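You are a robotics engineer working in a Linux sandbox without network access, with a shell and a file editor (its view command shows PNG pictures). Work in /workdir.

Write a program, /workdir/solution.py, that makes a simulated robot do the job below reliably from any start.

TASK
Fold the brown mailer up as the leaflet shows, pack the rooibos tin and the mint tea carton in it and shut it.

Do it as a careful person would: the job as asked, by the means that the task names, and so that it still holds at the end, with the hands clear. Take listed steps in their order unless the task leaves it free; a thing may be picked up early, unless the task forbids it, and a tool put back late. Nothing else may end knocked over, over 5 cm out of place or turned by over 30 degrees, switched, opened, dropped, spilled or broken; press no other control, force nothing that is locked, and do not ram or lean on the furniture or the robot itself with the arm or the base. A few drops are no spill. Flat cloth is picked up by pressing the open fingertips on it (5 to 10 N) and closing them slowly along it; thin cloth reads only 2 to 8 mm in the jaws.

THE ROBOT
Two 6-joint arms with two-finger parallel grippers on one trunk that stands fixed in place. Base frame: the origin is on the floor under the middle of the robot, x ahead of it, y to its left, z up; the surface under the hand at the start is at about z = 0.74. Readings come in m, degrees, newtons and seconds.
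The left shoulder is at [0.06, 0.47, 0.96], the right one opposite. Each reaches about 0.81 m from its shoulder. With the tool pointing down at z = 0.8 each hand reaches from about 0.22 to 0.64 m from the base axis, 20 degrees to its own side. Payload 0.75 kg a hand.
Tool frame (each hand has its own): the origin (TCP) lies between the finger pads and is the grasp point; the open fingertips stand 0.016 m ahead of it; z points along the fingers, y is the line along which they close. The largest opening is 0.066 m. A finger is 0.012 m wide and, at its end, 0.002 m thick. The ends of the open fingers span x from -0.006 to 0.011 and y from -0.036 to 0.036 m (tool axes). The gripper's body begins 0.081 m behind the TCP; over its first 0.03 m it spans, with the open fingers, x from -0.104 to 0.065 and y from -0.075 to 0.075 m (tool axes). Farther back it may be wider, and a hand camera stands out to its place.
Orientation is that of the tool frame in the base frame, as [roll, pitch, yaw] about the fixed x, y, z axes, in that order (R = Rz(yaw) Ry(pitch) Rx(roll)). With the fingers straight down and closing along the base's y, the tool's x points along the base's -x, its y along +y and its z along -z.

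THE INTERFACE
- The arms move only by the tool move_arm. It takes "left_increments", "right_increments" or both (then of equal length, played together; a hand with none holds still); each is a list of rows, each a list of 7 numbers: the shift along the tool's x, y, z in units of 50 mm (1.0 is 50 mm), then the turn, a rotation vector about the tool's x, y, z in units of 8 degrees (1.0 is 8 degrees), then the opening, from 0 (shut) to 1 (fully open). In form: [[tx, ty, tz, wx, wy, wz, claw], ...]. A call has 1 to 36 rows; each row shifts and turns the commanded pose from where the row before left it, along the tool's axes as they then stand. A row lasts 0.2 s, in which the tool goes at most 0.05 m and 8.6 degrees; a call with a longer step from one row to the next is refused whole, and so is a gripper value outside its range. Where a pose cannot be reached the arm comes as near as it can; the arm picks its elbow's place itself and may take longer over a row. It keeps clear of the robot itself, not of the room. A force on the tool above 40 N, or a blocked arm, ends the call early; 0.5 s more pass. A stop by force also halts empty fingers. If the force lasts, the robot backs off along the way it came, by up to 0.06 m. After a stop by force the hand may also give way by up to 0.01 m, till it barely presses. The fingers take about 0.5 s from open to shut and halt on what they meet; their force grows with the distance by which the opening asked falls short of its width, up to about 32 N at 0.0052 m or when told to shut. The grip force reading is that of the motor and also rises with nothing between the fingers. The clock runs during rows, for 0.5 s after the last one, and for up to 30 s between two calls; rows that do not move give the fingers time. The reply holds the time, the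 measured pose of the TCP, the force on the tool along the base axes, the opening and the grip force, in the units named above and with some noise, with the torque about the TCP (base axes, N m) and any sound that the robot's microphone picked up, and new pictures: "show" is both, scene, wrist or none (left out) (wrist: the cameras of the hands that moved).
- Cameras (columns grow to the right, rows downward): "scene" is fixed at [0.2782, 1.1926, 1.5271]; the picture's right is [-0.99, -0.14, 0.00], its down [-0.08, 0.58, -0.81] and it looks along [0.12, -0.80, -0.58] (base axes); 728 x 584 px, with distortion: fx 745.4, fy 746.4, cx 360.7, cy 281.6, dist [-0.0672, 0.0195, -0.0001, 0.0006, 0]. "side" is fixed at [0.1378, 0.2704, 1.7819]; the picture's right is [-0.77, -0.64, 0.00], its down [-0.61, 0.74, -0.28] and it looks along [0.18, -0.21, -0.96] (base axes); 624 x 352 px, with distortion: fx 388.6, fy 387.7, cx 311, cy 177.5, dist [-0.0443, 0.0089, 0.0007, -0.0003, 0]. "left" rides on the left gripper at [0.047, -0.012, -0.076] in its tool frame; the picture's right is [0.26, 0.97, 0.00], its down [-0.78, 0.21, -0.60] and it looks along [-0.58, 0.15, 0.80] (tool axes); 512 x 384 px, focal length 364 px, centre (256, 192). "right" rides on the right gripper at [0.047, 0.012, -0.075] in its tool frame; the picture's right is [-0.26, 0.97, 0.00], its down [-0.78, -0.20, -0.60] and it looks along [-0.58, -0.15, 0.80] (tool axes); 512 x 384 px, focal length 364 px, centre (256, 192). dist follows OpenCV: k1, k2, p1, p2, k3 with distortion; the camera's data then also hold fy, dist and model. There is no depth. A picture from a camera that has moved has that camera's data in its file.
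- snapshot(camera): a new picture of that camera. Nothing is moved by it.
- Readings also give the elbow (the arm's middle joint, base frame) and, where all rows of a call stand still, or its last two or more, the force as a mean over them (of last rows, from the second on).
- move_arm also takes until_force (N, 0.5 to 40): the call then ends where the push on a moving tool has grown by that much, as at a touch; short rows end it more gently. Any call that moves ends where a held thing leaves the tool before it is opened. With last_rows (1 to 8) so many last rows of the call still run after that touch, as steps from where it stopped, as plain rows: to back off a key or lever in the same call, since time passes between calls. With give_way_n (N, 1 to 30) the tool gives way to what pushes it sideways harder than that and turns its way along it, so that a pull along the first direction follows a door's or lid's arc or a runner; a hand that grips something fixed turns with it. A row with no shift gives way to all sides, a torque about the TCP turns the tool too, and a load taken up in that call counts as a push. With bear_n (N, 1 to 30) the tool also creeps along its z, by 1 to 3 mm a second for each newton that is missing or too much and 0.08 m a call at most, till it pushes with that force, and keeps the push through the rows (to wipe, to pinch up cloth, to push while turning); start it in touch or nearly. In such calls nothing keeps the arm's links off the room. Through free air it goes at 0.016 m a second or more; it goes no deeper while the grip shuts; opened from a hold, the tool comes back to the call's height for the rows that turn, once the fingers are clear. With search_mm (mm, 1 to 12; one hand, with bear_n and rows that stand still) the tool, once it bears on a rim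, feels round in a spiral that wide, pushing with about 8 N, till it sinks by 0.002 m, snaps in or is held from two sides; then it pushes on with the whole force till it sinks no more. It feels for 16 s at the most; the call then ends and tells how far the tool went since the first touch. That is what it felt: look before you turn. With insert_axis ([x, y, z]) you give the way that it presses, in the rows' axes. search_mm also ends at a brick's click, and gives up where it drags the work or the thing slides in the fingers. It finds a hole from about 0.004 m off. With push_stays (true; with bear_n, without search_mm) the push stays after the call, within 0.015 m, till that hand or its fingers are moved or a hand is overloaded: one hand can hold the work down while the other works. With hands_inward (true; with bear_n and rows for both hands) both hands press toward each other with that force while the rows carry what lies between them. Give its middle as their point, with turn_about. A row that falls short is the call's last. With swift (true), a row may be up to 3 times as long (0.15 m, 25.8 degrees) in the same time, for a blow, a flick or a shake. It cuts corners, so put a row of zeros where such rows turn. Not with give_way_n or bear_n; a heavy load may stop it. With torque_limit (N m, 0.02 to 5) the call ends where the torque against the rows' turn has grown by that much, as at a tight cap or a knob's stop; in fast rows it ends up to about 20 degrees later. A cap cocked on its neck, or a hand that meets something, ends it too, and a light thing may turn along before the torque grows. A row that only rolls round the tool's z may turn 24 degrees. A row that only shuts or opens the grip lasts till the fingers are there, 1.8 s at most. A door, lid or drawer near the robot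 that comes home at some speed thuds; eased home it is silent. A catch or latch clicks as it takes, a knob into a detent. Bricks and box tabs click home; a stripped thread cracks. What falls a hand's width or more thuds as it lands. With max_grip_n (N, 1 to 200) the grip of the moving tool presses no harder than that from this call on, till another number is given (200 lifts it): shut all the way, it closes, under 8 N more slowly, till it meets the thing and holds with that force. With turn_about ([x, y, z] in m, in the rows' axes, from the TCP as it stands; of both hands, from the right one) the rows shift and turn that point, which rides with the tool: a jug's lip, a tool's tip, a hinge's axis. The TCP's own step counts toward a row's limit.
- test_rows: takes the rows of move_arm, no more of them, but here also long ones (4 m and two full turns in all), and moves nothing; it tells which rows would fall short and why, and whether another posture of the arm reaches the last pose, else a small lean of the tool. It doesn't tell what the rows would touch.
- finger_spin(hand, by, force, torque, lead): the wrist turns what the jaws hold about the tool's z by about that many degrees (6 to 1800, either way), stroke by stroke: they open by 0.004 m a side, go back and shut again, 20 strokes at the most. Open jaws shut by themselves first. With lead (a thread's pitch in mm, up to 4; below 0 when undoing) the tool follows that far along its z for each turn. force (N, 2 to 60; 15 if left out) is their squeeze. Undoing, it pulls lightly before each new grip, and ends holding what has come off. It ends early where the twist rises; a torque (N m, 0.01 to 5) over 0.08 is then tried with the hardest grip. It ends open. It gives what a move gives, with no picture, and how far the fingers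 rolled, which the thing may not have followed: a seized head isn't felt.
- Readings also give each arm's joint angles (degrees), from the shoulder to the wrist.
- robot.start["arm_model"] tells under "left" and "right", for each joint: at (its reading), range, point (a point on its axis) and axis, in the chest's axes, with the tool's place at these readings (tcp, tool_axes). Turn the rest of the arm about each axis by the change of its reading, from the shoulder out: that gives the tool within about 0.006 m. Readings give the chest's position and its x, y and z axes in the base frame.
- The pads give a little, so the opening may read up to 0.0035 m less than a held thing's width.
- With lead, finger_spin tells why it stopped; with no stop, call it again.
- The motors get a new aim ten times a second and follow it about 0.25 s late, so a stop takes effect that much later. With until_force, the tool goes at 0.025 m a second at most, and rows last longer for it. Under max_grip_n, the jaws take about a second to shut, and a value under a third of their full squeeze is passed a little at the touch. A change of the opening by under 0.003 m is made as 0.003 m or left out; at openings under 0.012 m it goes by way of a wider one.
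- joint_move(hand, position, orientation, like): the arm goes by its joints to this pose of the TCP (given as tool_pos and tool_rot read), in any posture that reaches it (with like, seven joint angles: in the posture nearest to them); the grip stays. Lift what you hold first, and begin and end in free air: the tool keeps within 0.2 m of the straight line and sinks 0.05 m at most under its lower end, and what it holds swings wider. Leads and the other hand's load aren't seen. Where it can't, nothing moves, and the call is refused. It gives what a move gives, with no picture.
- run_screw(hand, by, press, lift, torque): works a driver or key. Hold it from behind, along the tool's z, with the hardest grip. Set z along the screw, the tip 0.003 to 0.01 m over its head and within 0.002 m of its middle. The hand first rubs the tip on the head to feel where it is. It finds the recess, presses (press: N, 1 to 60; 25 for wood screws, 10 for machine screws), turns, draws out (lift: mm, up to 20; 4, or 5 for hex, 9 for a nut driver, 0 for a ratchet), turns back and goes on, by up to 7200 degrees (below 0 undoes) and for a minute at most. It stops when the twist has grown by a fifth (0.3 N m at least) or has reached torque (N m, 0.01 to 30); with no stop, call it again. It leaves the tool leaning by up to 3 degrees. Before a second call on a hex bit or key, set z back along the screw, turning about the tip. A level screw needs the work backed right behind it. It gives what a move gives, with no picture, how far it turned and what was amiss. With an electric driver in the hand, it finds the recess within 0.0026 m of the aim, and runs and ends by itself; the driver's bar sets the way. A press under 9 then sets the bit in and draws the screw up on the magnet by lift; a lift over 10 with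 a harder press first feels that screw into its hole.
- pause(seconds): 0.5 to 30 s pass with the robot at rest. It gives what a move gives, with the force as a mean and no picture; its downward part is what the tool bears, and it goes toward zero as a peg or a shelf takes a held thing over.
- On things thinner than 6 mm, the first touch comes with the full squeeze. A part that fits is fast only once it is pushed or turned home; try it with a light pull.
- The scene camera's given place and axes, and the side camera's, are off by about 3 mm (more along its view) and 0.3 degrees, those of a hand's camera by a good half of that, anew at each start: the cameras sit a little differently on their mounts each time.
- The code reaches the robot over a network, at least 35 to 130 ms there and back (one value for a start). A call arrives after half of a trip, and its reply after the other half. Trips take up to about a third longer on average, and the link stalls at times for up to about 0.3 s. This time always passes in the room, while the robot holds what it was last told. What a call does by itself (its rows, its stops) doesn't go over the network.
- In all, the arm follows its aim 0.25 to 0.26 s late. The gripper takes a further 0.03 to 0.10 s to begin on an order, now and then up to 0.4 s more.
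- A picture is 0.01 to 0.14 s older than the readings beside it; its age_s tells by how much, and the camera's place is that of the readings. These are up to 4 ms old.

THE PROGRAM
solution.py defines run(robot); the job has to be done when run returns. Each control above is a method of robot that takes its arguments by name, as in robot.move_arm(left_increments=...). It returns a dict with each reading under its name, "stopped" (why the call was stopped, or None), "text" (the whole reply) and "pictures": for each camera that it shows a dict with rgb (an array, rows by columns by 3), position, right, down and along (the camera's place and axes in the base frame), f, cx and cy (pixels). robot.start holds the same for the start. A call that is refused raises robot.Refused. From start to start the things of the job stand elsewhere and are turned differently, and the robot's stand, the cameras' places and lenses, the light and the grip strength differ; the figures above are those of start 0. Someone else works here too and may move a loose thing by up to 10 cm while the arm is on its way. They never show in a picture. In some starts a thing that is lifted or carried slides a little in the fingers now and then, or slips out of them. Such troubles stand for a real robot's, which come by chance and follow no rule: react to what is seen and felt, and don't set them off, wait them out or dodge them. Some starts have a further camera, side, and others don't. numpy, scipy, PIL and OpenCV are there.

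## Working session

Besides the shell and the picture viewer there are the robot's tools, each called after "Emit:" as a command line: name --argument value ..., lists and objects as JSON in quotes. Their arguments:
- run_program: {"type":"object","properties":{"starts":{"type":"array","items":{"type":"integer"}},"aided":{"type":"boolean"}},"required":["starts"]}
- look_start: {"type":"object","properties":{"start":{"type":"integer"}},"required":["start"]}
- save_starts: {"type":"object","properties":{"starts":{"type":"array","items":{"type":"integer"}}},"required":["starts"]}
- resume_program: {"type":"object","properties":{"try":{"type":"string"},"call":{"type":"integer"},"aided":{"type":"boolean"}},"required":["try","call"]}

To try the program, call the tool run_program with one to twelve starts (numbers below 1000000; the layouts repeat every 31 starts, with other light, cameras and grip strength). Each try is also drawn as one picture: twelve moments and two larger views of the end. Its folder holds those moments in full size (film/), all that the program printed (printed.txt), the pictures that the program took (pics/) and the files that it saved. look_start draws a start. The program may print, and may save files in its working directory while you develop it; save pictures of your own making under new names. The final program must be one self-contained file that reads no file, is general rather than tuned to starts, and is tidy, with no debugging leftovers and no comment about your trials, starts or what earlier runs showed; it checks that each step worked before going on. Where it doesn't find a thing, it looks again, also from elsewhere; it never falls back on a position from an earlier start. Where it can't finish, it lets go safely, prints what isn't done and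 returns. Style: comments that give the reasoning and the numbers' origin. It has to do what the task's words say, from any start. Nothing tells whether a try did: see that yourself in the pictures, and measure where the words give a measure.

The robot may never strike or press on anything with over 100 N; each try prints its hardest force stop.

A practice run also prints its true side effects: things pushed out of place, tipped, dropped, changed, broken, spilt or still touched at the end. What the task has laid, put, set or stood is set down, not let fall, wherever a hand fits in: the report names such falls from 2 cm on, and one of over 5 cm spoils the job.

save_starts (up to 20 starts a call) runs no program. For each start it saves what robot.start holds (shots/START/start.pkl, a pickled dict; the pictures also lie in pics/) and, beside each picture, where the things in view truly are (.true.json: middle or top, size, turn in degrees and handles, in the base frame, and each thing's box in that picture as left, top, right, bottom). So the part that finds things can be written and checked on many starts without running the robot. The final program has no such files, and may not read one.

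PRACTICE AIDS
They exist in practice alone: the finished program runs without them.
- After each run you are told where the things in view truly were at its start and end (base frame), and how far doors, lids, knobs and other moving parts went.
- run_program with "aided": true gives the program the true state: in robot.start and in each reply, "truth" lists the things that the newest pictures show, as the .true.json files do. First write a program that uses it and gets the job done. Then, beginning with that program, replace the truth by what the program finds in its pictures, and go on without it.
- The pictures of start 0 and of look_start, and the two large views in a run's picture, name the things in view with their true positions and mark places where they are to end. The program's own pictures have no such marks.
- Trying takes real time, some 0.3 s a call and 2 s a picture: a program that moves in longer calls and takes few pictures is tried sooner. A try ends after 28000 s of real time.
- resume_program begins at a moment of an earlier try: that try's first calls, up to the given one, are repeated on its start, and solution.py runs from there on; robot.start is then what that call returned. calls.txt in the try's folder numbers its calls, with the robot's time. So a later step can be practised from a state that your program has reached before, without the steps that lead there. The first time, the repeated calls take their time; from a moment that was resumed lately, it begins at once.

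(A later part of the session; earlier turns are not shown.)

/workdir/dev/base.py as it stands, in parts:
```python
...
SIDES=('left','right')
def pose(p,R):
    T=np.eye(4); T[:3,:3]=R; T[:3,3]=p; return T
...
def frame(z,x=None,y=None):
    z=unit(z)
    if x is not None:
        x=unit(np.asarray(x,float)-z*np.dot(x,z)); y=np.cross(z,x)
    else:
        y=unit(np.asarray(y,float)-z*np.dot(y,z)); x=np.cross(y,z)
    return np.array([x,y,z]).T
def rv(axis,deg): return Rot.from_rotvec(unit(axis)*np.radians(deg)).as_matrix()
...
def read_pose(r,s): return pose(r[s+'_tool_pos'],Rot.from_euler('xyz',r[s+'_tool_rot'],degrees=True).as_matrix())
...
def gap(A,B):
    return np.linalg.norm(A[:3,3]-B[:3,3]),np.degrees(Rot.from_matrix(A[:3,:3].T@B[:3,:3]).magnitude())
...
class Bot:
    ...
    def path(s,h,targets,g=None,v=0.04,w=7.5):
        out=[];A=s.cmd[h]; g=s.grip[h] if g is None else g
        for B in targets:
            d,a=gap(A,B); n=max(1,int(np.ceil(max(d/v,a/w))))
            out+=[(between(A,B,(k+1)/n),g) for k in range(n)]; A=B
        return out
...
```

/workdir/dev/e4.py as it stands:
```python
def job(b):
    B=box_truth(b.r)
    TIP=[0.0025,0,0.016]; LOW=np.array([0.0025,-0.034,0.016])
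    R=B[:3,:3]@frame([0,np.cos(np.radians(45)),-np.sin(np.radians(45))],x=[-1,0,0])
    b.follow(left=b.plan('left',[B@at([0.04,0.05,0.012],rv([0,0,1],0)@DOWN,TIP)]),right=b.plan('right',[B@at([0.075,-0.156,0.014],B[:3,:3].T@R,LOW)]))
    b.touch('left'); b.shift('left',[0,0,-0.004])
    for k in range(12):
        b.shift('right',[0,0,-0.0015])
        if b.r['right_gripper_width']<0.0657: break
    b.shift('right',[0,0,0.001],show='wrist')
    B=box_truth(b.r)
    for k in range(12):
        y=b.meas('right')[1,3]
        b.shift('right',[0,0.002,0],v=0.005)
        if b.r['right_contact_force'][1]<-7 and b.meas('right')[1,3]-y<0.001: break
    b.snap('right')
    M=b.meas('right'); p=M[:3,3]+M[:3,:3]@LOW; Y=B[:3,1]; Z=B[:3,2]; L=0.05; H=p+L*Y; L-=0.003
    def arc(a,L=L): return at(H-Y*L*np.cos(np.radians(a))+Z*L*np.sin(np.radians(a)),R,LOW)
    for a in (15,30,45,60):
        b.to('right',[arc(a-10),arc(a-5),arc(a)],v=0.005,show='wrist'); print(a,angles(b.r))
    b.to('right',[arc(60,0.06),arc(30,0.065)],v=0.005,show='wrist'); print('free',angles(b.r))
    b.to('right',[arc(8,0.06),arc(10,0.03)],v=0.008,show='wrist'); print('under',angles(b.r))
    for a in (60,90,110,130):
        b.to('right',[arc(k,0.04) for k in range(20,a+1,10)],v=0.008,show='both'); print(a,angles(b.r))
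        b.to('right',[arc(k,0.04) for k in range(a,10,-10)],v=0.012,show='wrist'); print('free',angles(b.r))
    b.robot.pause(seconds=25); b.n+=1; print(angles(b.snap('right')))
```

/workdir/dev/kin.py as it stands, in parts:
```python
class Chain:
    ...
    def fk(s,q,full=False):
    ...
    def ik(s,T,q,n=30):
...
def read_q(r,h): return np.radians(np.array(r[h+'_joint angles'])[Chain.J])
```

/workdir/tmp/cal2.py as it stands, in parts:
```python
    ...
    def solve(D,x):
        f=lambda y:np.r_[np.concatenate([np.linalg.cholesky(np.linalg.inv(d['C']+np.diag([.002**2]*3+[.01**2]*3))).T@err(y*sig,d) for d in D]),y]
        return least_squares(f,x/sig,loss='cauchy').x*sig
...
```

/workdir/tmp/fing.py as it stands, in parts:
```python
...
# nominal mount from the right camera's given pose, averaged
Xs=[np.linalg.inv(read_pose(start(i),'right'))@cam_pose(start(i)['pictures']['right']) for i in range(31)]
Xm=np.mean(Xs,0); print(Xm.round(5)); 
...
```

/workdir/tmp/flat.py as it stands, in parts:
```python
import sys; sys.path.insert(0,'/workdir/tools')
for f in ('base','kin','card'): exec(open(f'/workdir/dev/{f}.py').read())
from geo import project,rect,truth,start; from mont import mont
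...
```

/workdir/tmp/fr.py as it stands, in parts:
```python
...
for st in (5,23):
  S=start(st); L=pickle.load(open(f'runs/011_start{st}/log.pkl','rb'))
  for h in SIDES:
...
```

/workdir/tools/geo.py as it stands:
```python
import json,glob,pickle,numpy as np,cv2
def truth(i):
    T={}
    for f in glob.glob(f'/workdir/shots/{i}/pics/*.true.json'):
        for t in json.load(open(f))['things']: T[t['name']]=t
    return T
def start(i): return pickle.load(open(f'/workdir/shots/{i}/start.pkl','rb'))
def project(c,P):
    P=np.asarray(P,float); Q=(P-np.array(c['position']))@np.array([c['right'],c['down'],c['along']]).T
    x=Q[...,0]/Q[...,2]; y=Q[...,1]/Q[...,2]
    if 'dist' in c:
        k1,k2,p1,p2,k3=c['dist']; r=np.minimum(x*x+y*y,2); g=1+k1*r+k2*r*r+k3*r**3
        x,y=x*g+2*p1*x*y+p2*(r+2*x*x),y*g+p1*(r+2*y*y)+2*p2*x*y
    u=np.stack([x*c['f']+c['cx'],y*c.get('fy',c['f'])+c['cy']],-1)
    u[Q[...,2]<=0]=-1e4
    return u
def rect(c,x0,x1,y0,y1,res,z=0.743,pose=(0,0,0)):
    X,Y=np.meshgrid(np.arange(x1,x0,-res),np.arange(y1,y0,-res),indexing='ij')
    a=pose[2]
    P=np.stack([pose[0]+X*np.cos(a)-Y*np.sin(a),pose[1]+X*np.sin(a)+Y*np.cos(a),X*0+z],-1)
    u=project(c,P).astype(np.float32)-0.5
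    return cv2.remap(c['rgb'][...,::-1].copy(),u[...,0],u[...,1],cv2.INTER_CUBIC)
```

```bash
cd /workdir && cat > dev/sight.py <<'EOF'
from scipy.ndimage import map_coordinates
TABLE=0.74
FLAPS=[n for n in PANELS if n!='base']
def sign(h): return 1 if h=='left' else -1
def nudge(T,x): return T@pose(x[:3],cv2.Rodrigues(np.asarray(x[3:6],float))[0])
def apply(T,P): return np.asarray(P,float)@T[:3,:3].T+T[:3,3]
def inv(T): return pose(-T[:3,:3].T@T[:3,3],T[:3,:3].T)
MOUNT={h:pose([.0471,-.0124*sign(h),-.0752],frame([-.5768,.1528*sign(h),.8025],x=[.256*sign(h),.9667,0])) for h in SIDES}
def lens(pic,Q):
    """Pixels (array indices) of points given in the camera's own frame."""
    z=np.maximum(Q[...,2],1e-3); x=Q[...,0]/z; y=Q[...,1]/z
    if 'dist' in pic:
        k1,k2,p1,p2,k3=pic['dist']; r=np.minimum(x*x+y*y,2); g=1+k1*r+k2*r*r+k3*r**3
        x,y=x*g+2*p1*x*y+p2*(r+2*x*x),y*g+p1*(r+2*y*y)+2*p2*x*y
    return np.stack([x*pic['f']+pic['cx']-.5,y*pic.get('fy',pic['f'])+pic['cy']-.5],-1)
def sample(img,u): return map_coordinates(img,[u[...,1],u[...,0]],order=1,cval=np.nan)
def fold(angles):
    """Pose of every panel (flat card coordinates in m, z = 0 mid-card) in the box frame."""
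    T={'base':pose([0,0,THICK/2],np.eye(3))}
    for n,a in zip(FLAPS,angles):
        parent,p,ax,_=PANELS[n]; p=np.array([*p,0])/1e3; R=cv2.Rodrigues(np.array([*ax,0.])*a)[0]
        T[n]=T[parent]@pose(p-R@p,R)
    return T
def chain_of(n): return [] if n=='base' else [n]+chain_of(PANELS[n][0])
OUTLINE={n:np.c_[np.array(v[3],float)/1e3,np.zeros(len(v[3]))] for n,v in PANELS.items()}
def _edges():
    rows=[]
    inside=lambda n,q:cv2.pointPolygonTest(np.float32(PANELS[n][3]),(float(q[0]),float(q[1])),False)>=0
    for k,n in enumerate(PANELS):
        for hole,poly in [(False,PANELS[n][3])]+([(True,s) for s in SLOTS] if n=='base' else []):
            p=np.array(poly,float); turn=np.sign(cv2.contourArea(np.float32(p),True))*(-1 if hole else 1)
            for a,c in zip(p,np.roll(p,-1,0)):
                L=np.linalg.norm(c-a)
                if L<3.5: continue
                t=(c-a)/L; out=np.array([t[1],-t[0]])*turn; m=max(1,int(L/4))
                for u in (np.arange(m)+.5)/m:
                    q=a+u*(c-a); nb=[o for o in PANELS if o!=n and inside(o,q+.7*out)]
                    crease=-1 if not nb else FLAPS.index(n if PANELS[n][0]==nb[0] else nb[0]) if (PANELS[n][0]==nb[0] or PANELS[nb[0]][0]==n) else -2
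                    if crease>-2: rows.append((k,crease,*q/1e3,0,*t,0,*out,0))
    return np.array(rows)
EDGES=_edges()
MOVES=np.array([[f in chain_of(n) for f in FLAPS] for n in PANELS])
def _halfplanes(n):
    p=cv2.convexHull(np.float32(PANELS[n][3]))[:,0].astype(float)/1e3; t=np.roll(p,-1,0)-p; N=np.c_[t[:,1],-t[:,0]]/np.linalg.norm(t,axis=1)[:,None]
    return N,(N*p).sum(1)
SIDES_OF={n:_halfplanes(n) for n in PANELS}
def first_hit(T,eye,P,skip=None,margin=0.):
    """For rays from eye through P: the nearest panel's index (-1: none) and how far along (1 = at P)."""
    best=np.full(len(P),np.inf); which=np.full(len(P),-1)
    for k,n in enumerate(PANELS):
        I=inv(T[n]); e=apply(I,eye); d=apply(I,P)-e; N,c=SIDES_OF[n]
        t=(np.sign(e[2])*THICK/2-e[2])/np.where(abs(d[:,2])<1e-9,1e-9,d[:,2])
        ok=(t>0)&(t<best)&(((e[:2]+t[:,None]*d[:,:2])@N.T-c).max(1)<margin)
        if skip is not None: ok&=skip!=k
        best[ok]=t[ok]; which[ok]=k
    return which,best
FINGER=np.array([[(-1.7,33,16.4),(7.8,33,16.4)],[(-1.7,33,16.4),(-18.2,37.5,-30)],[(7.8,36.3,16.4),(17.4,55.6,-30)]])/1e3
class View:
    """One picture, with the joint angles it was taken at and its colours made ready."""
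    def __init__(s,name,pic,q=None,width=None):
        s.name,s.pic,s.q,s.width=name,pic,q,width
        L=np.log(cv2.GaussianBlur(pic['rgb'].astype(np.float32),(0,0),0.7)+4)
        s.light=L[...,1]; s.red=L[...,0]-L[...,1]; s.blue=L[...,2]-L[...,1]
        s.soft=cv2.GaussianBlur(np.dstack([s.red,s.blue]),(0,0),1.0)
    def balance(s,table):
        """Labels: +1 card, -1 table, 0 anything else."""
        r,b=s.soft[...,0]-table[0],s.soft[...,1]-table[1]
        s.card=(r>.19)&(r<.6)&(b<-.08)&(b>-.6)&(s.light>np.log(30))
        s.green=(abs(r)<.085)&(abs(b)<.07)&(s.light>np.log(40))
        s.label=s.card.astype(np.float32)-s.green
    def table_tint(s):
        m=(s.soft[...,0]<-.02)&(s.soft[...,0]>-.32)&(s.soft[...,0]+s.soft[...,1]<-.18)&(s.soft[...,0]+s.soft[...,1]>-.4)&(s.light>np.log(70))
        return np.median(s.soft[m],0) if m.mean()>.03 else None
class World:
    CAM={'left':slice(6,12),'right':slice(18,24),'scene':slice(24,30),'side':slice(30,36)}
    OFF={'left':slice(0,6),'right':slice(12,18)}
    BOX=slice(36,39); HINGE=slice(39,55); N=55
    def __init__(s,chains):
        s.chain=chains; s.x=np.zeros(s.N); s.tint={}
        arm=list(np.radians([1.5,1.5,1.5,3,3,3]))+[.0012,.0012,.002]+[.003]*3; fixed=[.003,.003,.006]+[.006]*3
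        s.P=np.diag(np.array(arm*2+fixed*2+[.1,.1,.5]+[1e-4]*16)**2)
    def box(s,x=None):
        x=(s.x if x is None else x)[s.BOX]; return pose([x[0],x[1],TABLE],rv([0,0,1],np.degrees(x[2])))
    def panels(s,x=None):
        x=s.x if x is None else x; B=s.box(x); return {n:B@T for n,T in fold(x[s.HINGE]).items()}
    def angle(s,n): return np.degrees(s.x[s.HINGE][FLAPS.index(n)])
    def reset(s,i,sigma,value=None):
        if value is not None: s.x[i]=value
        s.P[i,:]=0; s.P[:,i]=0; s.P[i,i]=sigma**2
    def expect(s,sigma=10,**deg):
        for n,a in deg.items(): s.reset(39+FLAPS.index(n),np.radians(sigma),None if a is None else np.radians(a))
    def loosen(s,m=.005,deg=2):
        i=np.arange(36,39); s.P[i,i]+=np.array([m,m,np.radians(deg)])**2
    def view(s,name,pic,q=None,width=None):
        v=View(name,pic,q,width)
        if name not in s.tint:
            t=v.table_tint()
            if t is not None: s.tint[name]=t
        v.balance(s.tint.get(name,(-.14,-.12))); return v
    def camera(s,v,x=None):
        x=s.x if x is None else x
        if v.name in SIDES: T=s.chain[v.name].fk(v.q+x[s.OFF[v.name]])@MOUNT[v.name]
        else: T=pose(v.pic['position'],frame(v.pic['along'],x=v.pic['right']))
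        return nudge(T,x[s.CAM[v.name]])
    def hand_mask(s,v,scale=1,grow=8):
        """Where the camera's own fingers are in its picture."""
        H,W=v.light.shape; m=np.zeros((H//scale,W//scale),np.uint8)
        if v.name in SIDES:
            I=inv(nudge(MOUNT[v.name],s.x[s.CAM[v.name]])); p=np.vstack([FINGER.reshape(-1,3),[[.023,.038,-.055],[-.027,.04,-.055],[.023,.066,-.055]]])
            for k in (1,-1):
                u=lens(v.pic,apply(I,(p-[0,.033-v.width/2,0])*[1,k,1])); u=cv2.convexHull(np.int32(u/scale))
                cv2.fillPoly(m,[u],1); cv2.polylines(m,[u],True,1,max(1,2*grow//scale))
        return m>0
    def silhouette(s,v,x,scale):
        H,W=v.light.shape; m=np.zeros((H//scale,W//scale),np.uint8); I=inv(s.camera(v,x))
        for n,T in s.panels(x).items():
            Q=apply(I@T,OUTLINE[n])
            if Q[:,2].max()>.02:
                Q[:,2]=np.maximum(Q[:,2],.02); cv2.fillPoly(m,[np.int32(((lens(v.pic,Q)+.5)/scale-.5)*8)],1,8,3)
        return m
    def coarse(s,views,rounds=8,n=100,scale=4):
        """Cross-entropy search within the present uncertainty for the best cover of the card-coloured pixels."""
        labels=[cv2.resize(v.label,None,fx=1/scale,fy=1/scale,interpolation=cv2.INTER_AREA)*~s.hand_mask(v,scale) for v in views]
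        L=np.linalg.cholesky(s.P+1e-14*np.eye(s.N)); rng=np.random.default_rng(0)
        J=np.vstack([s.jacobian(v,s.x,*s.edges(v,s.x,False)[:4]) for v in views])@L
        _,sv,V=np.linalg.svd(J/np.sqrt(max(len(J),1)),full_matrices=False); V=V[sv>1.5]
        if not len(V): return s.x.copy()
        A=L@V.T; score=lambda y:sum((s.silhouette(v,s.x+A@y,scale)*l).sum() for v,l in zip(views,labels))-8*y@y
        mean=np.zeros(len(V)); C=np.eye(len(V))*1.5; best=(score(mean),mean)
        for _ in range(rounds):
            Y=rng.multivariate_normal(mean,C,n); f=np.array([score(y) for y in Y]); top=Y[np.argsort(-f)[:n//8]]
            if f.max()>best[0]: best=(f.max(),top[0])
            C=.35*C+.65*(top-top.mean(0)).T@(top-top.mean(0))/len(top)+.3*np.outer(top.mean(0)-mean,top.mean(0)-mean); mean=top.mean(0)
        return s.x+A@(mean if score(mean)>best[0] else best[1])
    def edges(s,v,x,hide=True):
        """The card's edges that the view should show: points, panel, pixel and outward normal in the picture."""
        C=s.camera(v,x); I=inv(C); T=s.panels(x); eye=C[:3,3]; M=np.array(list(T.values()))
        k=EDGES[:,0].astype(int); crease=EDGES[:,1].astype(int); R=M[k,:3,:3]
        P,t,o=(np.einsum('nij,nj->ni',R,EDGES[:,i:i+3]) for i in (2,5,8)); P+=M[k,:3,3]
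        ray=eye-P; ray/=np.linalg.norm(ray,axis=1)[:,None]; facing=(R[:,:,2]*ray).sum(1); P+=R[:,:,2]*(np.sign(facing)*THICK/2)[:,None]
        Q=apply(I,P); u=lens(v.pic,Q); H,W=v.light.shape
        ok=(Q[:,2]>.03)&(u>4).all(1)&(u<[W-5,H-5]).all(1)&(abs(facing)>.17)&((crease<0)|(abs(x[s.HINGE][crease])>.6))
        ok[ok]&=~s.hand_mask(v)[u[ok,1].astype(int),u[ok,0].astype(int)]
        if hide: ok[ok]&=first_hit(T,eye,P[ok],k[ok],-.0005)[1]>1-.004/Q[ok,2]
        P,k,u,t,o=P[ok],k[ok],u[ok],t[ok],o[ok]
        dt=lens(v.pic,apply(I,P+t*1e-4))-u; n=np.c_[dt[:,1],-dt[:,0]]/(np.linalg.norm(dt,axis=1)[:,None]+1e-12)
        n*=np.sign(((lens(v.pic,apply(I,P+o*1e-4))-u)*n).sum(1))[:,None]
        return P,k,u,n,crease[ok]
    def jacobian(s,v,x,P,k,u,n):
        """How far each edge point moves along its normal (pixels) for a change of each unknown."""
        C=s.camera(v,x); Q=apply(inv(C),P); J=np.zeros((len(P),s.N))
        g=np.stack([((lens(v.pic,Q+e*1e-6)-u)*n).sum(1)/1e-6 for e in np.eye(3)],1)@C[:3,:3].T
        turn=lambda axis,point:(np.cross(axis,P-point)*g).sum(1)
        J[:,s.CAM[v.name]]=-np.c_[g@C[:3,:3],np.stack([turn(a,C[:3,3]) for a in C[:3,:3].T],1)]
        if v.name in SIDES:
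            _,A,O=s.chain[v.name].fk(v.q+x[s.OFF[v.name]],True); J[:,s.OFF[v.name]]=-np.stack([turn(a,o) for a,o in zip(A[3:].T,O)],1)
        J[:,s.BOX]=np.c_[g[:,:2],turn([0,0,1],s.box(x)[:3,3])]; T=s.panels(x)
        for i,f in enumerate(FLAPS):
            _,p,ax,_=PANELS[f]; J[:,39+i]=turn(T[f][:3,:3]@[*ax,0],apply(T[f],[p[0]/1e3,p[1]/1e3,0]))*MOVES[k,i]
        return J
    def search(s,v,u,n,reach):
        """Offset along each normal to the place where an even card face ends, and whether one was found."""
        d=np.arange(-reach-4,reach+2.1,.5); q=u[:,None]+d[None,:,None]*n[:,None]; t=np.c_[n[:,1],-n[:,0]][:,None]
        line=lambda img:(sample(img,q-1.5*t)+sample(img,q)+sample(img,q+1.5*t))/3
        L,R,card=line(v.light),line(v.red),line(v.card.astype(np.float32)); i=np.arange(8,len(d)-4); d=d[i]
        g=(abs(L[:,i-2]-L[:,i+2])+2*np.maximum(R[:,i-2]-R[:,i+2],0))*card[:,i-6]*np.exp(-(abs(L[:,i-8]-L[:,i-4])/.12)**2)
        step=np.nan_to_num(np.hypot(L[:,i-1]-L[:,i+1],R[:,i-1]-R[:,i+1])); g=np.nan_to_num(g)
        peak=np.zeros_like(g,bool); peak[:,1:-1]=(step[:,1:-1]>=step[:,:-2])&(step[:,1:-1]>step[:,2:])
        j=(np.minimum(g,.4)*peak*np.exp(-.5*(d/reach)**2)).argmax(1); r=np.arange(len(j)); ok=peak[r,j]&(g[r,j]>.09); j=np.clip(j,1,len(d)-2)
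        a,b,c=step[r,j-1],step[r,j],step[r,j+1]
        return d[j]+.25*np.clip((a-c)/(a-2*b+c-1e-9),-2,2),ok
    def update(s,views,x=None,reaches=(12,7,4,3)):
        """Iterated Kalman update from the edges. Each picture gets its own small pose error, so none is trusted too far."""
        x=(s.x if x is None else x).copy(); m=len(views); N=s.N+6*m; z=np.r_[x,np.zeros(6*m)]; z0=np.r_[s.x,np.zeros(6*m)]
        I0=np.zeros((N,N)); I0[:s.N,:s.N]=np.linalg.inv(s.P); I0[s.N:,s.N:]=np.diag(np.tile([.0004]*3+[.0012]*3,m)**-2.)
        for reach in reaches:
            Js,es,info=[],[],[]
            for i,v in enumerate(views):
                P,k,u,n,_=s.edges(v,z[:s.N]); J=np.zeros((len(P),N)); J[:,:s.N]=s.jacobian(v,z[:s.N],P,k,u,n); J[:,s.N+6*i:s.N+6*i+6]=J[:,s.CAM[v.name]]
                own=J[:,s.N:]@z[s.N:]; e,ok=s.search(v,u+n*own[:,None],n,reach); Js.append(J[ok]); es.append(e[ok]); info.append((k,ok))
            J,e=np.vstack(Js),np.concatenate(es); dz=np.zeros(N); tol=reach/3.5
            for _ in range(10):
                w=1/(1+((e-J@dz)/tol)**2)**2/max(tol,1.2)**2; A=I0+J.T@(J*w[:,None]); dz=np.linalg.solve(A,J.T@(w*e)-I0@(z-z0))
            z+=dz
        good=abs(e-J@dz)<1.3; k=np.concatenate([k for k,_ in info]); hit=np.concatenate([k[ok] for k,ok in info])[good]
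        s.seen={n:((hit==i).sum(),(k==i).sum()) for i,n in enumerate(PANELS)}
        return z[:s.N],np.linalg.inv(A)[:s.N,:s.N],len(hit),len(k)
    def look(s,views,wide=False):
        fits=[s.update(views)]
        if wide or fits[0][2]<.7*fits[0][3]: fits.append(s.update(views,s.coarse(views)))
        x,P,good,total=max(fits,key=lambda f:f[2])
        if good>=max(20,.4*total): s.x,s.P=x,P
        return good,total
    def mount_from_fingers(s,v):
        """The open fingers' edges are fixed to the tool, so they show how the camera sits on it."""
        S=np.concatenate([FINGER+[0,v.width/2-.033,0],(FINGER+[0,v.width/2-.033,0])*[1,-1,1]]); i=s.CAM[v.name]; grey=np.exp(v.light)
        P=(S[:,None,0]+np.linspace(.15,.8,8)[None,:,None]*(S[:,None,1]-S[:,None,0])).reshape(-1,3); t=np.repeat(S[:,1]-S[:,0],8,0)
        mid=np.repeat([[.001,.041,-.005],[.001,-.041,-.005]],24,0)
        pix=lambda m,P:lens(v.pic,apply(inv(nudge(MOUNT[v.name],m)),P))
        m=s.x[i].copy()
        for reach in (14,5):
            u=pix(m,P); dt=pix(m,P+t*1e-3)-u; n=np.c_[dt[:,1],-dt[:,0]]/np.linalg.norm(dt,axis=1)[:,None]; n*=np.sign(((u-pix(m,mid))*n).sum(1))[:,None]
            d=np.arange(-reach,reach,.25); q=u[:,None]+d[None,:,None]*n[:,None]
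            g=np.nan_to_num(sample(grey,q+.7*n[:,None])-sample(grey,q-.7*n[:,None]))*(sample(grey,q-3*n[:,None])<90); ok=g.max(1)>8; e=d[g.argmax(1)][ok]
            J=np.zeros((ok.sum(),s.N)); J[:,i]=np.stack([((pix(m+1e-6*a,P)-u)*n).sum(1)/1e-6 for a in np.eye(6)],1)[ok]
            e=e+J[:,i]@(m-s.x[i]); w=np.ones(len(e))
            for _ in range(6):
                C=np.linalg.inv(np.linalg.inv(s.P)+J.T@(J*w[:,None])/2**2); dx=C@(J.T@(w*e))/2**2; w=1/(1+((e-J@dx)/1.5)**2)**2
            m=s.x[i]+dx[i]
        s.x,s.P=s.x+dx,C
    def plan_view(s,v,z,res):
        X,Y=np.meshgrid(np.arange(-.15,.95,res),np.arange(-.75,.75,res),indexing='ij'); Q=apply(inv(s.camera(v)),np.stack([X,Y,X*0+z],-1))
        u=lens(v.pic,Q).astype(np.float32); u[Q[...,2]<.03]=-9
        return cv2.remap(v.label*~s.hand_mask(v),u[...,0],u[...,1],cv2.INTER_LINEAR)
    def find_blank(s,views,res=.005):
        """Search the whole table for the flat blank; returns the share of its area that fits."""
        L=sum(s.plan_view(v,TABLE+THICK,res) for v in views).clip(-1,1).astype(np.float32); best=(-1,)
        for yaw in np.arange(-75,76,3):
            m=np.zeros((131,131),np.uint8)
            for p in OUTLINE.values(): cv2.fillPoly(m,[np.int32((p@rv([0,0,1],yaw).T/res+65)[:,1::-1]*8)],1,8,3)
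            t=2.*m-cv2.dilate(m,np.ones((13,13),np.uint8)); _,f,_,(j,i)=cv2.minMaxLoc(cv2.matchTemplate(L,np.float32(t),cv2.TM_CCORR))
            best=max(best,(f/abs(t).sum(),-.15+(i+65)*res,-.75+(j+65)*res,np.radians(yaw)))
        for i,a,sg in zip(range(36,39),best[1:],(.015,.015,.06)): s.reset(i,sg,a)
        return best[0]
EOF
cat > tools/env.py <<'EOF'
import sys; sys.path.insert(0,'/workdir/tools')
for f in ('base','kin','card','sight'): exec(open(f'/workdir/dev/{f}.py').read())
from geo import project,rect,truth,start; from mont import mont; from plot import plot
import glob
def load(run): return pickle.load(open(glob.glob(f'/workdir/runs/{run}*')[0]+'/log.pkl','rb'))
def views_of(W,r,names=None):
    return [W.view(n,p,*((W.chain[n].ik(read_pose(r,n),read_q(r,n)),r[n+'_gripper_width']) if n in SIDES else ())) for n,p in r['pictures'].items() if names is None or n in names]
def overlay(W,v,zoom=1.5,x=None,gamma=.8):
    im=cv2.resize((255*(v.pic['rgb'][...,::-1]/255.)**gamma).astype(np.uint8),None,fx=zoom,fy=zoom,interpolation=cv2.INTER_CUBIC)
    P,k,u,n,c=W.edges(v,W.x if x is None else x); e,ok=W.search(v,u,n,3)
    for p,g in zip(u,ok&(abs(e)<1.3)): cv2.circle(im,tuple(np.int32(((p+.5)*zoom-.5)*8)),8,(0,255,0) if g else (0,0,255),-1,cv2.LINE_AA,3)
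    return im
EOF
cat > tmp/t.py <<'EOF'
exec(open('/workdir/tools/env.py').read())
for i in range(31):
    S=start(i); W=World({h:Chain(S['arm_model'][h]) for h in SIDES}); V=views_of(W,S); t=time.time()
    for v in V:
        if v.name in SIDES: W.mount_from_fingers(v)
    F=[v for v in V if v.name=='scene']; f=W.find_blank(F); m=truth(i)['brown mailer']; tr=np.array([*m['centre'][:2],np.radians(m['yaw']+90)])
    e0=W.x[W.BOX]-tr; g=W.look(F); e1=W.x[W.BOX]-tr; o=''
    for v in V:
        if v.name!='scene': o+=f' {v.name} {W.look([v],wide=v.name in SIDES)}'
    k=[1e3,1e3,57.3]; print(i,round(f,2),(e0*k).round(1),g,(e1*k).round(1),o,((W.x[W.BOX]-tr)*k).round(1),round(time.time()-t,1))
EOF
python3 tmp/t.py
```

```text
0 0.85 [-2.  1. -1.] (494, 566) [-1.8  0.2 -0.1]  right (74, 74) left (0, 0) side (420, 566) [-1.3 -0.3 -0.1] 0.9
1 0.87 [ 1. -2.  0.] (516, 566) [-0.7 -3.1  0.6]  right (93, 98) left (108, 114) side (473, 566) [ 1.1 -4.   0.4] 1.6
2 0.86 [  3. -12.   1.] (475, 566) [ 2.3 -3.1  0.1]  right (193, 207) left (91, 100) side (443, 566) [2.6 0.8 0.2] 1.6
3 0.78 [14.  3. -2.] (434, 566) [ 7.8 -4.6 -0.6]  right (69, 72) left (160, 166) side (310, 566) [ 4.1 -2.9 -0.5] 2.9
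4 0.92 [-2. -5. -1.] (524, 566) [-1.5 -3.3 -0.4]  right (91, 102) left (225, 227) side (480, 566) [-0.1 -2.6 -0.4] 1.9
5 0.57 [ 1. -6. -1.] (328, 566) [ 6.4 -9.3 -0.1]  right (114, 115) left (143, 149) side (542, 566) [-2.  -1.8  0.1] 2.9
6 0.81 [3. 7. 1.] (477, 566) [2.2 3.3 0.1]  right (124, 132) left (62, 65) side (451, 566) [-0.1  1.5  0.1] 1.9
7 0.88 [-0.  0.  1.] (515, 566) [ 0.9  3.6 -0.1]  right (101, 121) left (73, 80) side (519, 566) [ 0.8  0.7 -0.2] 2.1
8 0.88 [-1.  7. -1.] (551, 566) [-1.8 -1.9 -0.2]  right (216, 221) left (131, 135) side (552, 566) [-2.2 -0.8 -0.2] 2.1
9 0.69 [11.  2. -2.] (378, 566) [10.  -2.7 -0.7]  right (75, 79) left (78, 84) side (504, 566) [ 4.1  1.4 -0.4] 3.1
10 0.93 [-4. -4.  0.] (507, 566) [-2.3 -2.6  0.8]  right (165, 170) left (158, 164) side (497, 566) [-1.   1.3  0.6] 2.2
11 0.62 [-9.  1. -1.] (339, 566) [-9.  -2.   0.2]  right (170, 182) left (21, 26) side (534, 566) [-3.  -0.8  0. ] 3.4
12 0.86 [ 6. 10.  1.] (500, 566) [2.7 1.2 0. ]  right (44, 47) left (184, 197) side (296, 566) [1.1 2.8 0.1] 3.3
13 0.85 [-7. -3. -1.] (514, 566) [-0.8 -1.7 -0.1]  right (96, 96) left (118, 126) side (513, 566) [ 1.3 -3.1 -0.3] 2.1
14 0.78 [-8. -2.  1.] (434, 566) [ 0.2 -3.3 -0.2]  right (165, 168) left (92, 101) side (463, 566) [ 0.3 -2.9 -0.1] 2.0
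15 0.91 [-10.   1.   0.] (552, 566) [-4.6 -2.2  0.5]  right (74, 75) left (183, 194) side (536, 566) [-2.  -1.3  0.3] 2.3
16 0.7 [ 3. -4.  0.] (356, 566) [ 7.8 -3.3 -0.1]  right (0, 17) left (212, 220) side (541, 566) [1.2 0.3 0.1] 3.4
17 0.52 [-6. -2.  0.] (385, 566) [ 0.7  0.2 -0. ]  right (173, 179) left (99, 113) side (528, 566) [-0.7 -1.6 -0.1] 3.3
18 0.89 [ 6. -3.  1.] (540, 566) [2.5 0.1 0.3]  right (54, 54) left (44, 46) side (500, 566) [2.4 0.7 0.2] 2.2
19 0.84 [ 6.  4. -1.] (488, 566) [ 4.  -0.1 -0.1]  right (29, 31) left (223, 232) side (413, 566) [ 1.8 -0.5  0.1] 2.0
20 0.92 [1. 0. 0.] (558, 566) [ 0.3  2.4 -0.3]  right (163, 166) left (95, 104) side (534, 566) [ 0.3  0.3 -0.2] 2.0
21 0.7 [1. 0. 0.] (444, 566) [ 3.3 -1.7  0.5]  right (44, 47) left (137, 142) side (504, 566) [2.9 0.7 0.5] 2.0
22 0.86 [-7. -1.  0.] (489, 566) [-3.6 -3.8  0.2]  right (0, 0) left (123, 131) side (514, 566) [-0.2 -0.6 -0. ] 1.1
23 0.9 [ 1. -3. -2.] (537, 566) [ 3.6 -0.2 -0.7]  right (174, 180) left (163, 168) side (522, 566) [ 5.   1.6 -0.6] 2.0
24 0.92 [ -2. -10.   0.] (516, 566) [-2.8 -3.  -0.3]  right (35, 37) left (175, 188) side (497, 566) [-0.5 -3.6 -0.1] 2.0
25 0.72 [ 0. 10.  0.] (359, 566) [ 0.3  3.6 -0.4]  right (134, 143) left (143, 152) side (514, 566) [-0.9 -4.2 -0.5] 3.1
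26 0.62 [ 5. -3. -1.] (357, 566) [ 4.7 -6.8 -0.2]  right (45, 46) left (190, 196) side (531, 566) [ 0.2 -2.  -0.1] 3.3
27 0.82 [-1.  3. -1.] (454, 566) [1.7 1.3 0.4]  right (135, 137) left (105, 123) side (418, 566) [3.1 2.  0.5] 2.0
28 0.58 [0. 7. 1.] (312, 566) [0.6 4.4 0.1]  right (151, 156) left (133, 139) side (452, 566) [-3.3  1.1 -0. ] 3.1
29 0.6 [10.  1.  0.] (263, 566) [ 8.  -1.4 -0.3]  right (109, 110) left (0, 0) side (490, 566) [ 0.3 -2.9 -0.1] 2.3
30 0.85 [  3. -19.   1.] (554, 566) [ 3.7 -9.4 -0.2]  right (214, 216) left (135, 137) side (450, 566) [ 0.4 -4.1 -0.1] 2.0
```

```bash
cd /workdir && cat > tmp/t.py <<'EOF'
exec(open('/workdir/tools/env.py').read())
for st in (5,23):
    S=start(st); L=[l for l in load(f'011_start{st}') if l['tag']=='view' and l['r']['pictures']]
    W=World({h:Chain(S['arm_model'][h]) for h in SIDES}); V=views_of(W,S)
    for v in V:
        if v.name in SIDES: W.mount_from_fingers(v)
    F=[v for v in V if v.name=='scene']; W.find_blank(F); W.look(F)
    X=[];G=[]; t=time.time()
    for k in range(45):
        for l in (L[k],L[45+k]): G.append(W.look(views_of(W,l['r']),wide=k<2))
        X.append(W.x.copy())
    print('time',time.time()-t,'fit',np.round([g[0]/g[1] for g in G],2).min(),np.mean([g[0]/g[1] for g in G]))
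    for h in SIDES: print(h,np.degrees(W.x[W.OFF[h]]).round(2),(W.x[W.CAM[h]]*1e3).round(1),(X[0][W.CAM[h]]*1e3).round(1))
    for k in (0,1,2,3,5,8,15,30):
        o=''
        for h in SIDES:
            E=[]
            for l in L:
                if h not in l['r']['pictures']: continue
                c=W.chain[h]; T=read_pose(l['r'],h); T[2,3]=.76; q=c.ik(T,read_q(l['r'],h))
                A=inv(W.box(X[k]))@c.fk(q+X[k][W.OFF[h]]); B=inv(W.box())@c.fk(q+W.x[W.OFF[h]]); E.append(np.r_[(A[:3,3]-B[:3,3])*1e3,gap(A,B)[1]])
            o+=f' {h} rms {np.sqrt(np.mean(np.square(E),0)).round(1)} max {np.abs(E).max(0).round(1)}'
        print(k+1,o)
EOF
python3 tmp/t.py
```

```text
time 7.057497262954712 fit 0.61 0.9122067642008478
left [-0.62 -0.06  0.14  0.13  0.77 -3.03] [ 0.4  0.3  2.1  1.9 -0.4 -2.2] [ 0.4  0.1  1.6  0.3  0.3 -1.7]
right [ 1.31  0.17 -0.25 -1.74 -1.7  -1.28] [ 0.2 -0.4  3.9 -0.8 -0.6  2.3] [-0.1 -0.3  3.2 -0.   0.4  1.1]
1  left rms [1.9 2.8 1.3 1.4] max [6.  6.5 3.6 1.6] right rms [1.5 0.5 0.6 0.2] max [3.9 1.2 0.9 0.6]
2  left rms [0.7 0.6 0.2 0.3] max [1.2 1.5 0.8 0.4] right rms [0.4 0.7 0.3 0.1] max [0.9 1.4 0.5 0.2]
3  left rms [0.6 0.4 0.3 0.3] max [0.8 0.9 0.6 0.4] right rms [0.2 0.2 0.2 0.1] max [0.4 0.4 0.3 0.2]
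4  left rms [0.4 0.2 0.2 0.2] max [0.7 0.5 0.5 0.2] right rms [0.2 0.2 0.2 0.1] max [0.5 0.6 0.3 0.2]
6  left rms [0.3 0.2 0.4 0.1] max [0.5 0.4 0.4 0.2] right rms [0.2 0.3 0.1 0.1] max [0.6 0.7 0.2 0.2]
9  left rms [0.2 0.2 0.3 0.1] max [0.4 0.4 0.4 0.1] right rms [0.1 0.2 0.2 0.1] max [0.4 0.6 0.3 0.2]
16  left rms [0.2 0.1 0.4 0.1] max [0.4 0.2 0.4 0.1] right rms [0.2 0.2 0.1 0.1] max [0.3 0.4 0.2 0.1]
31  left rms [0.1 0.  0.1 0. ] max [0.2 0.1 0.2 0. ] right rms [0.1 0.1 0.  0. ] max [0.1 0.1 0.1 0. ]
time 7.8778462409973145 fit 0.73 0.9208657911458685
left [ 0.45  0.48 -0.51 -3.91  1.81 -0.23] [ 1.1 -0.5  4.1  0.7 -1.7 -1.7] [ 1.  -0.5  3.2  0.1  0.4 -0.3]
right [ 0.15  0.06 -0.15  2.26 -2.83  3.42] [ 0.  -0.   1.   0.3  0.7  1.5] [-0.   0.   0.2  0.2  0.1  0.7]
1  left rms [3.4 4.2 0.9 1.3] max [10.6  7.2  2.   1.8] right rms [3.4 1.3 1.2 1. ] max [4.3 3.4 3.  1. ]
2  left rms [1.9 2.2 1.5 0.6] max [5.2 3.8 2.5 0.8] right rms [1.7 2.6 1.3 0.7] max [2.8 5.4 3.1 1. ]
3  left rms [0.3 1.8 1.4 0.3] max [1.2 3.2 2.1 0.5] right rms [1.5 0.9 1.  0.5] max [2.  2.1 2.3 0.6]
4  left rms [0.2 1.1 1.5 0.2] max [0.7 2.3 1.9 0.3] right rms [1.  0.2 0.6 0.3] max [1.3 0.4 1.  0.3]
6  left rms [0.2 0.4 0.9 0.1] max [0.7 1.5 1.2 0.2] right rms [0.7 0.3 0.6 0.2] max [0.9 0.7 1.  0.2]
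9  left rms [0.2 0.3 0.6 0.1] max [0.4 1.1 0.7 0.2] right rms [0.3 0.2 0.6 0.1] max [0.4 0.3 0.9 0.2]
16  left rms [0.2 0.2 0.4 0.1] max [0.6 0.8 0.5 0.2] right rms [0.2 0.1 0.2 0.1] max [0.4 0.3 0.4 0.1]
31  left rms [0.1 0.1 0.2 0. ] max [0.3 0.1 0.3 0. ] right rms [0.1 0.  0.1 0. ] max [0.1 0.1 0.1 0. ]
```

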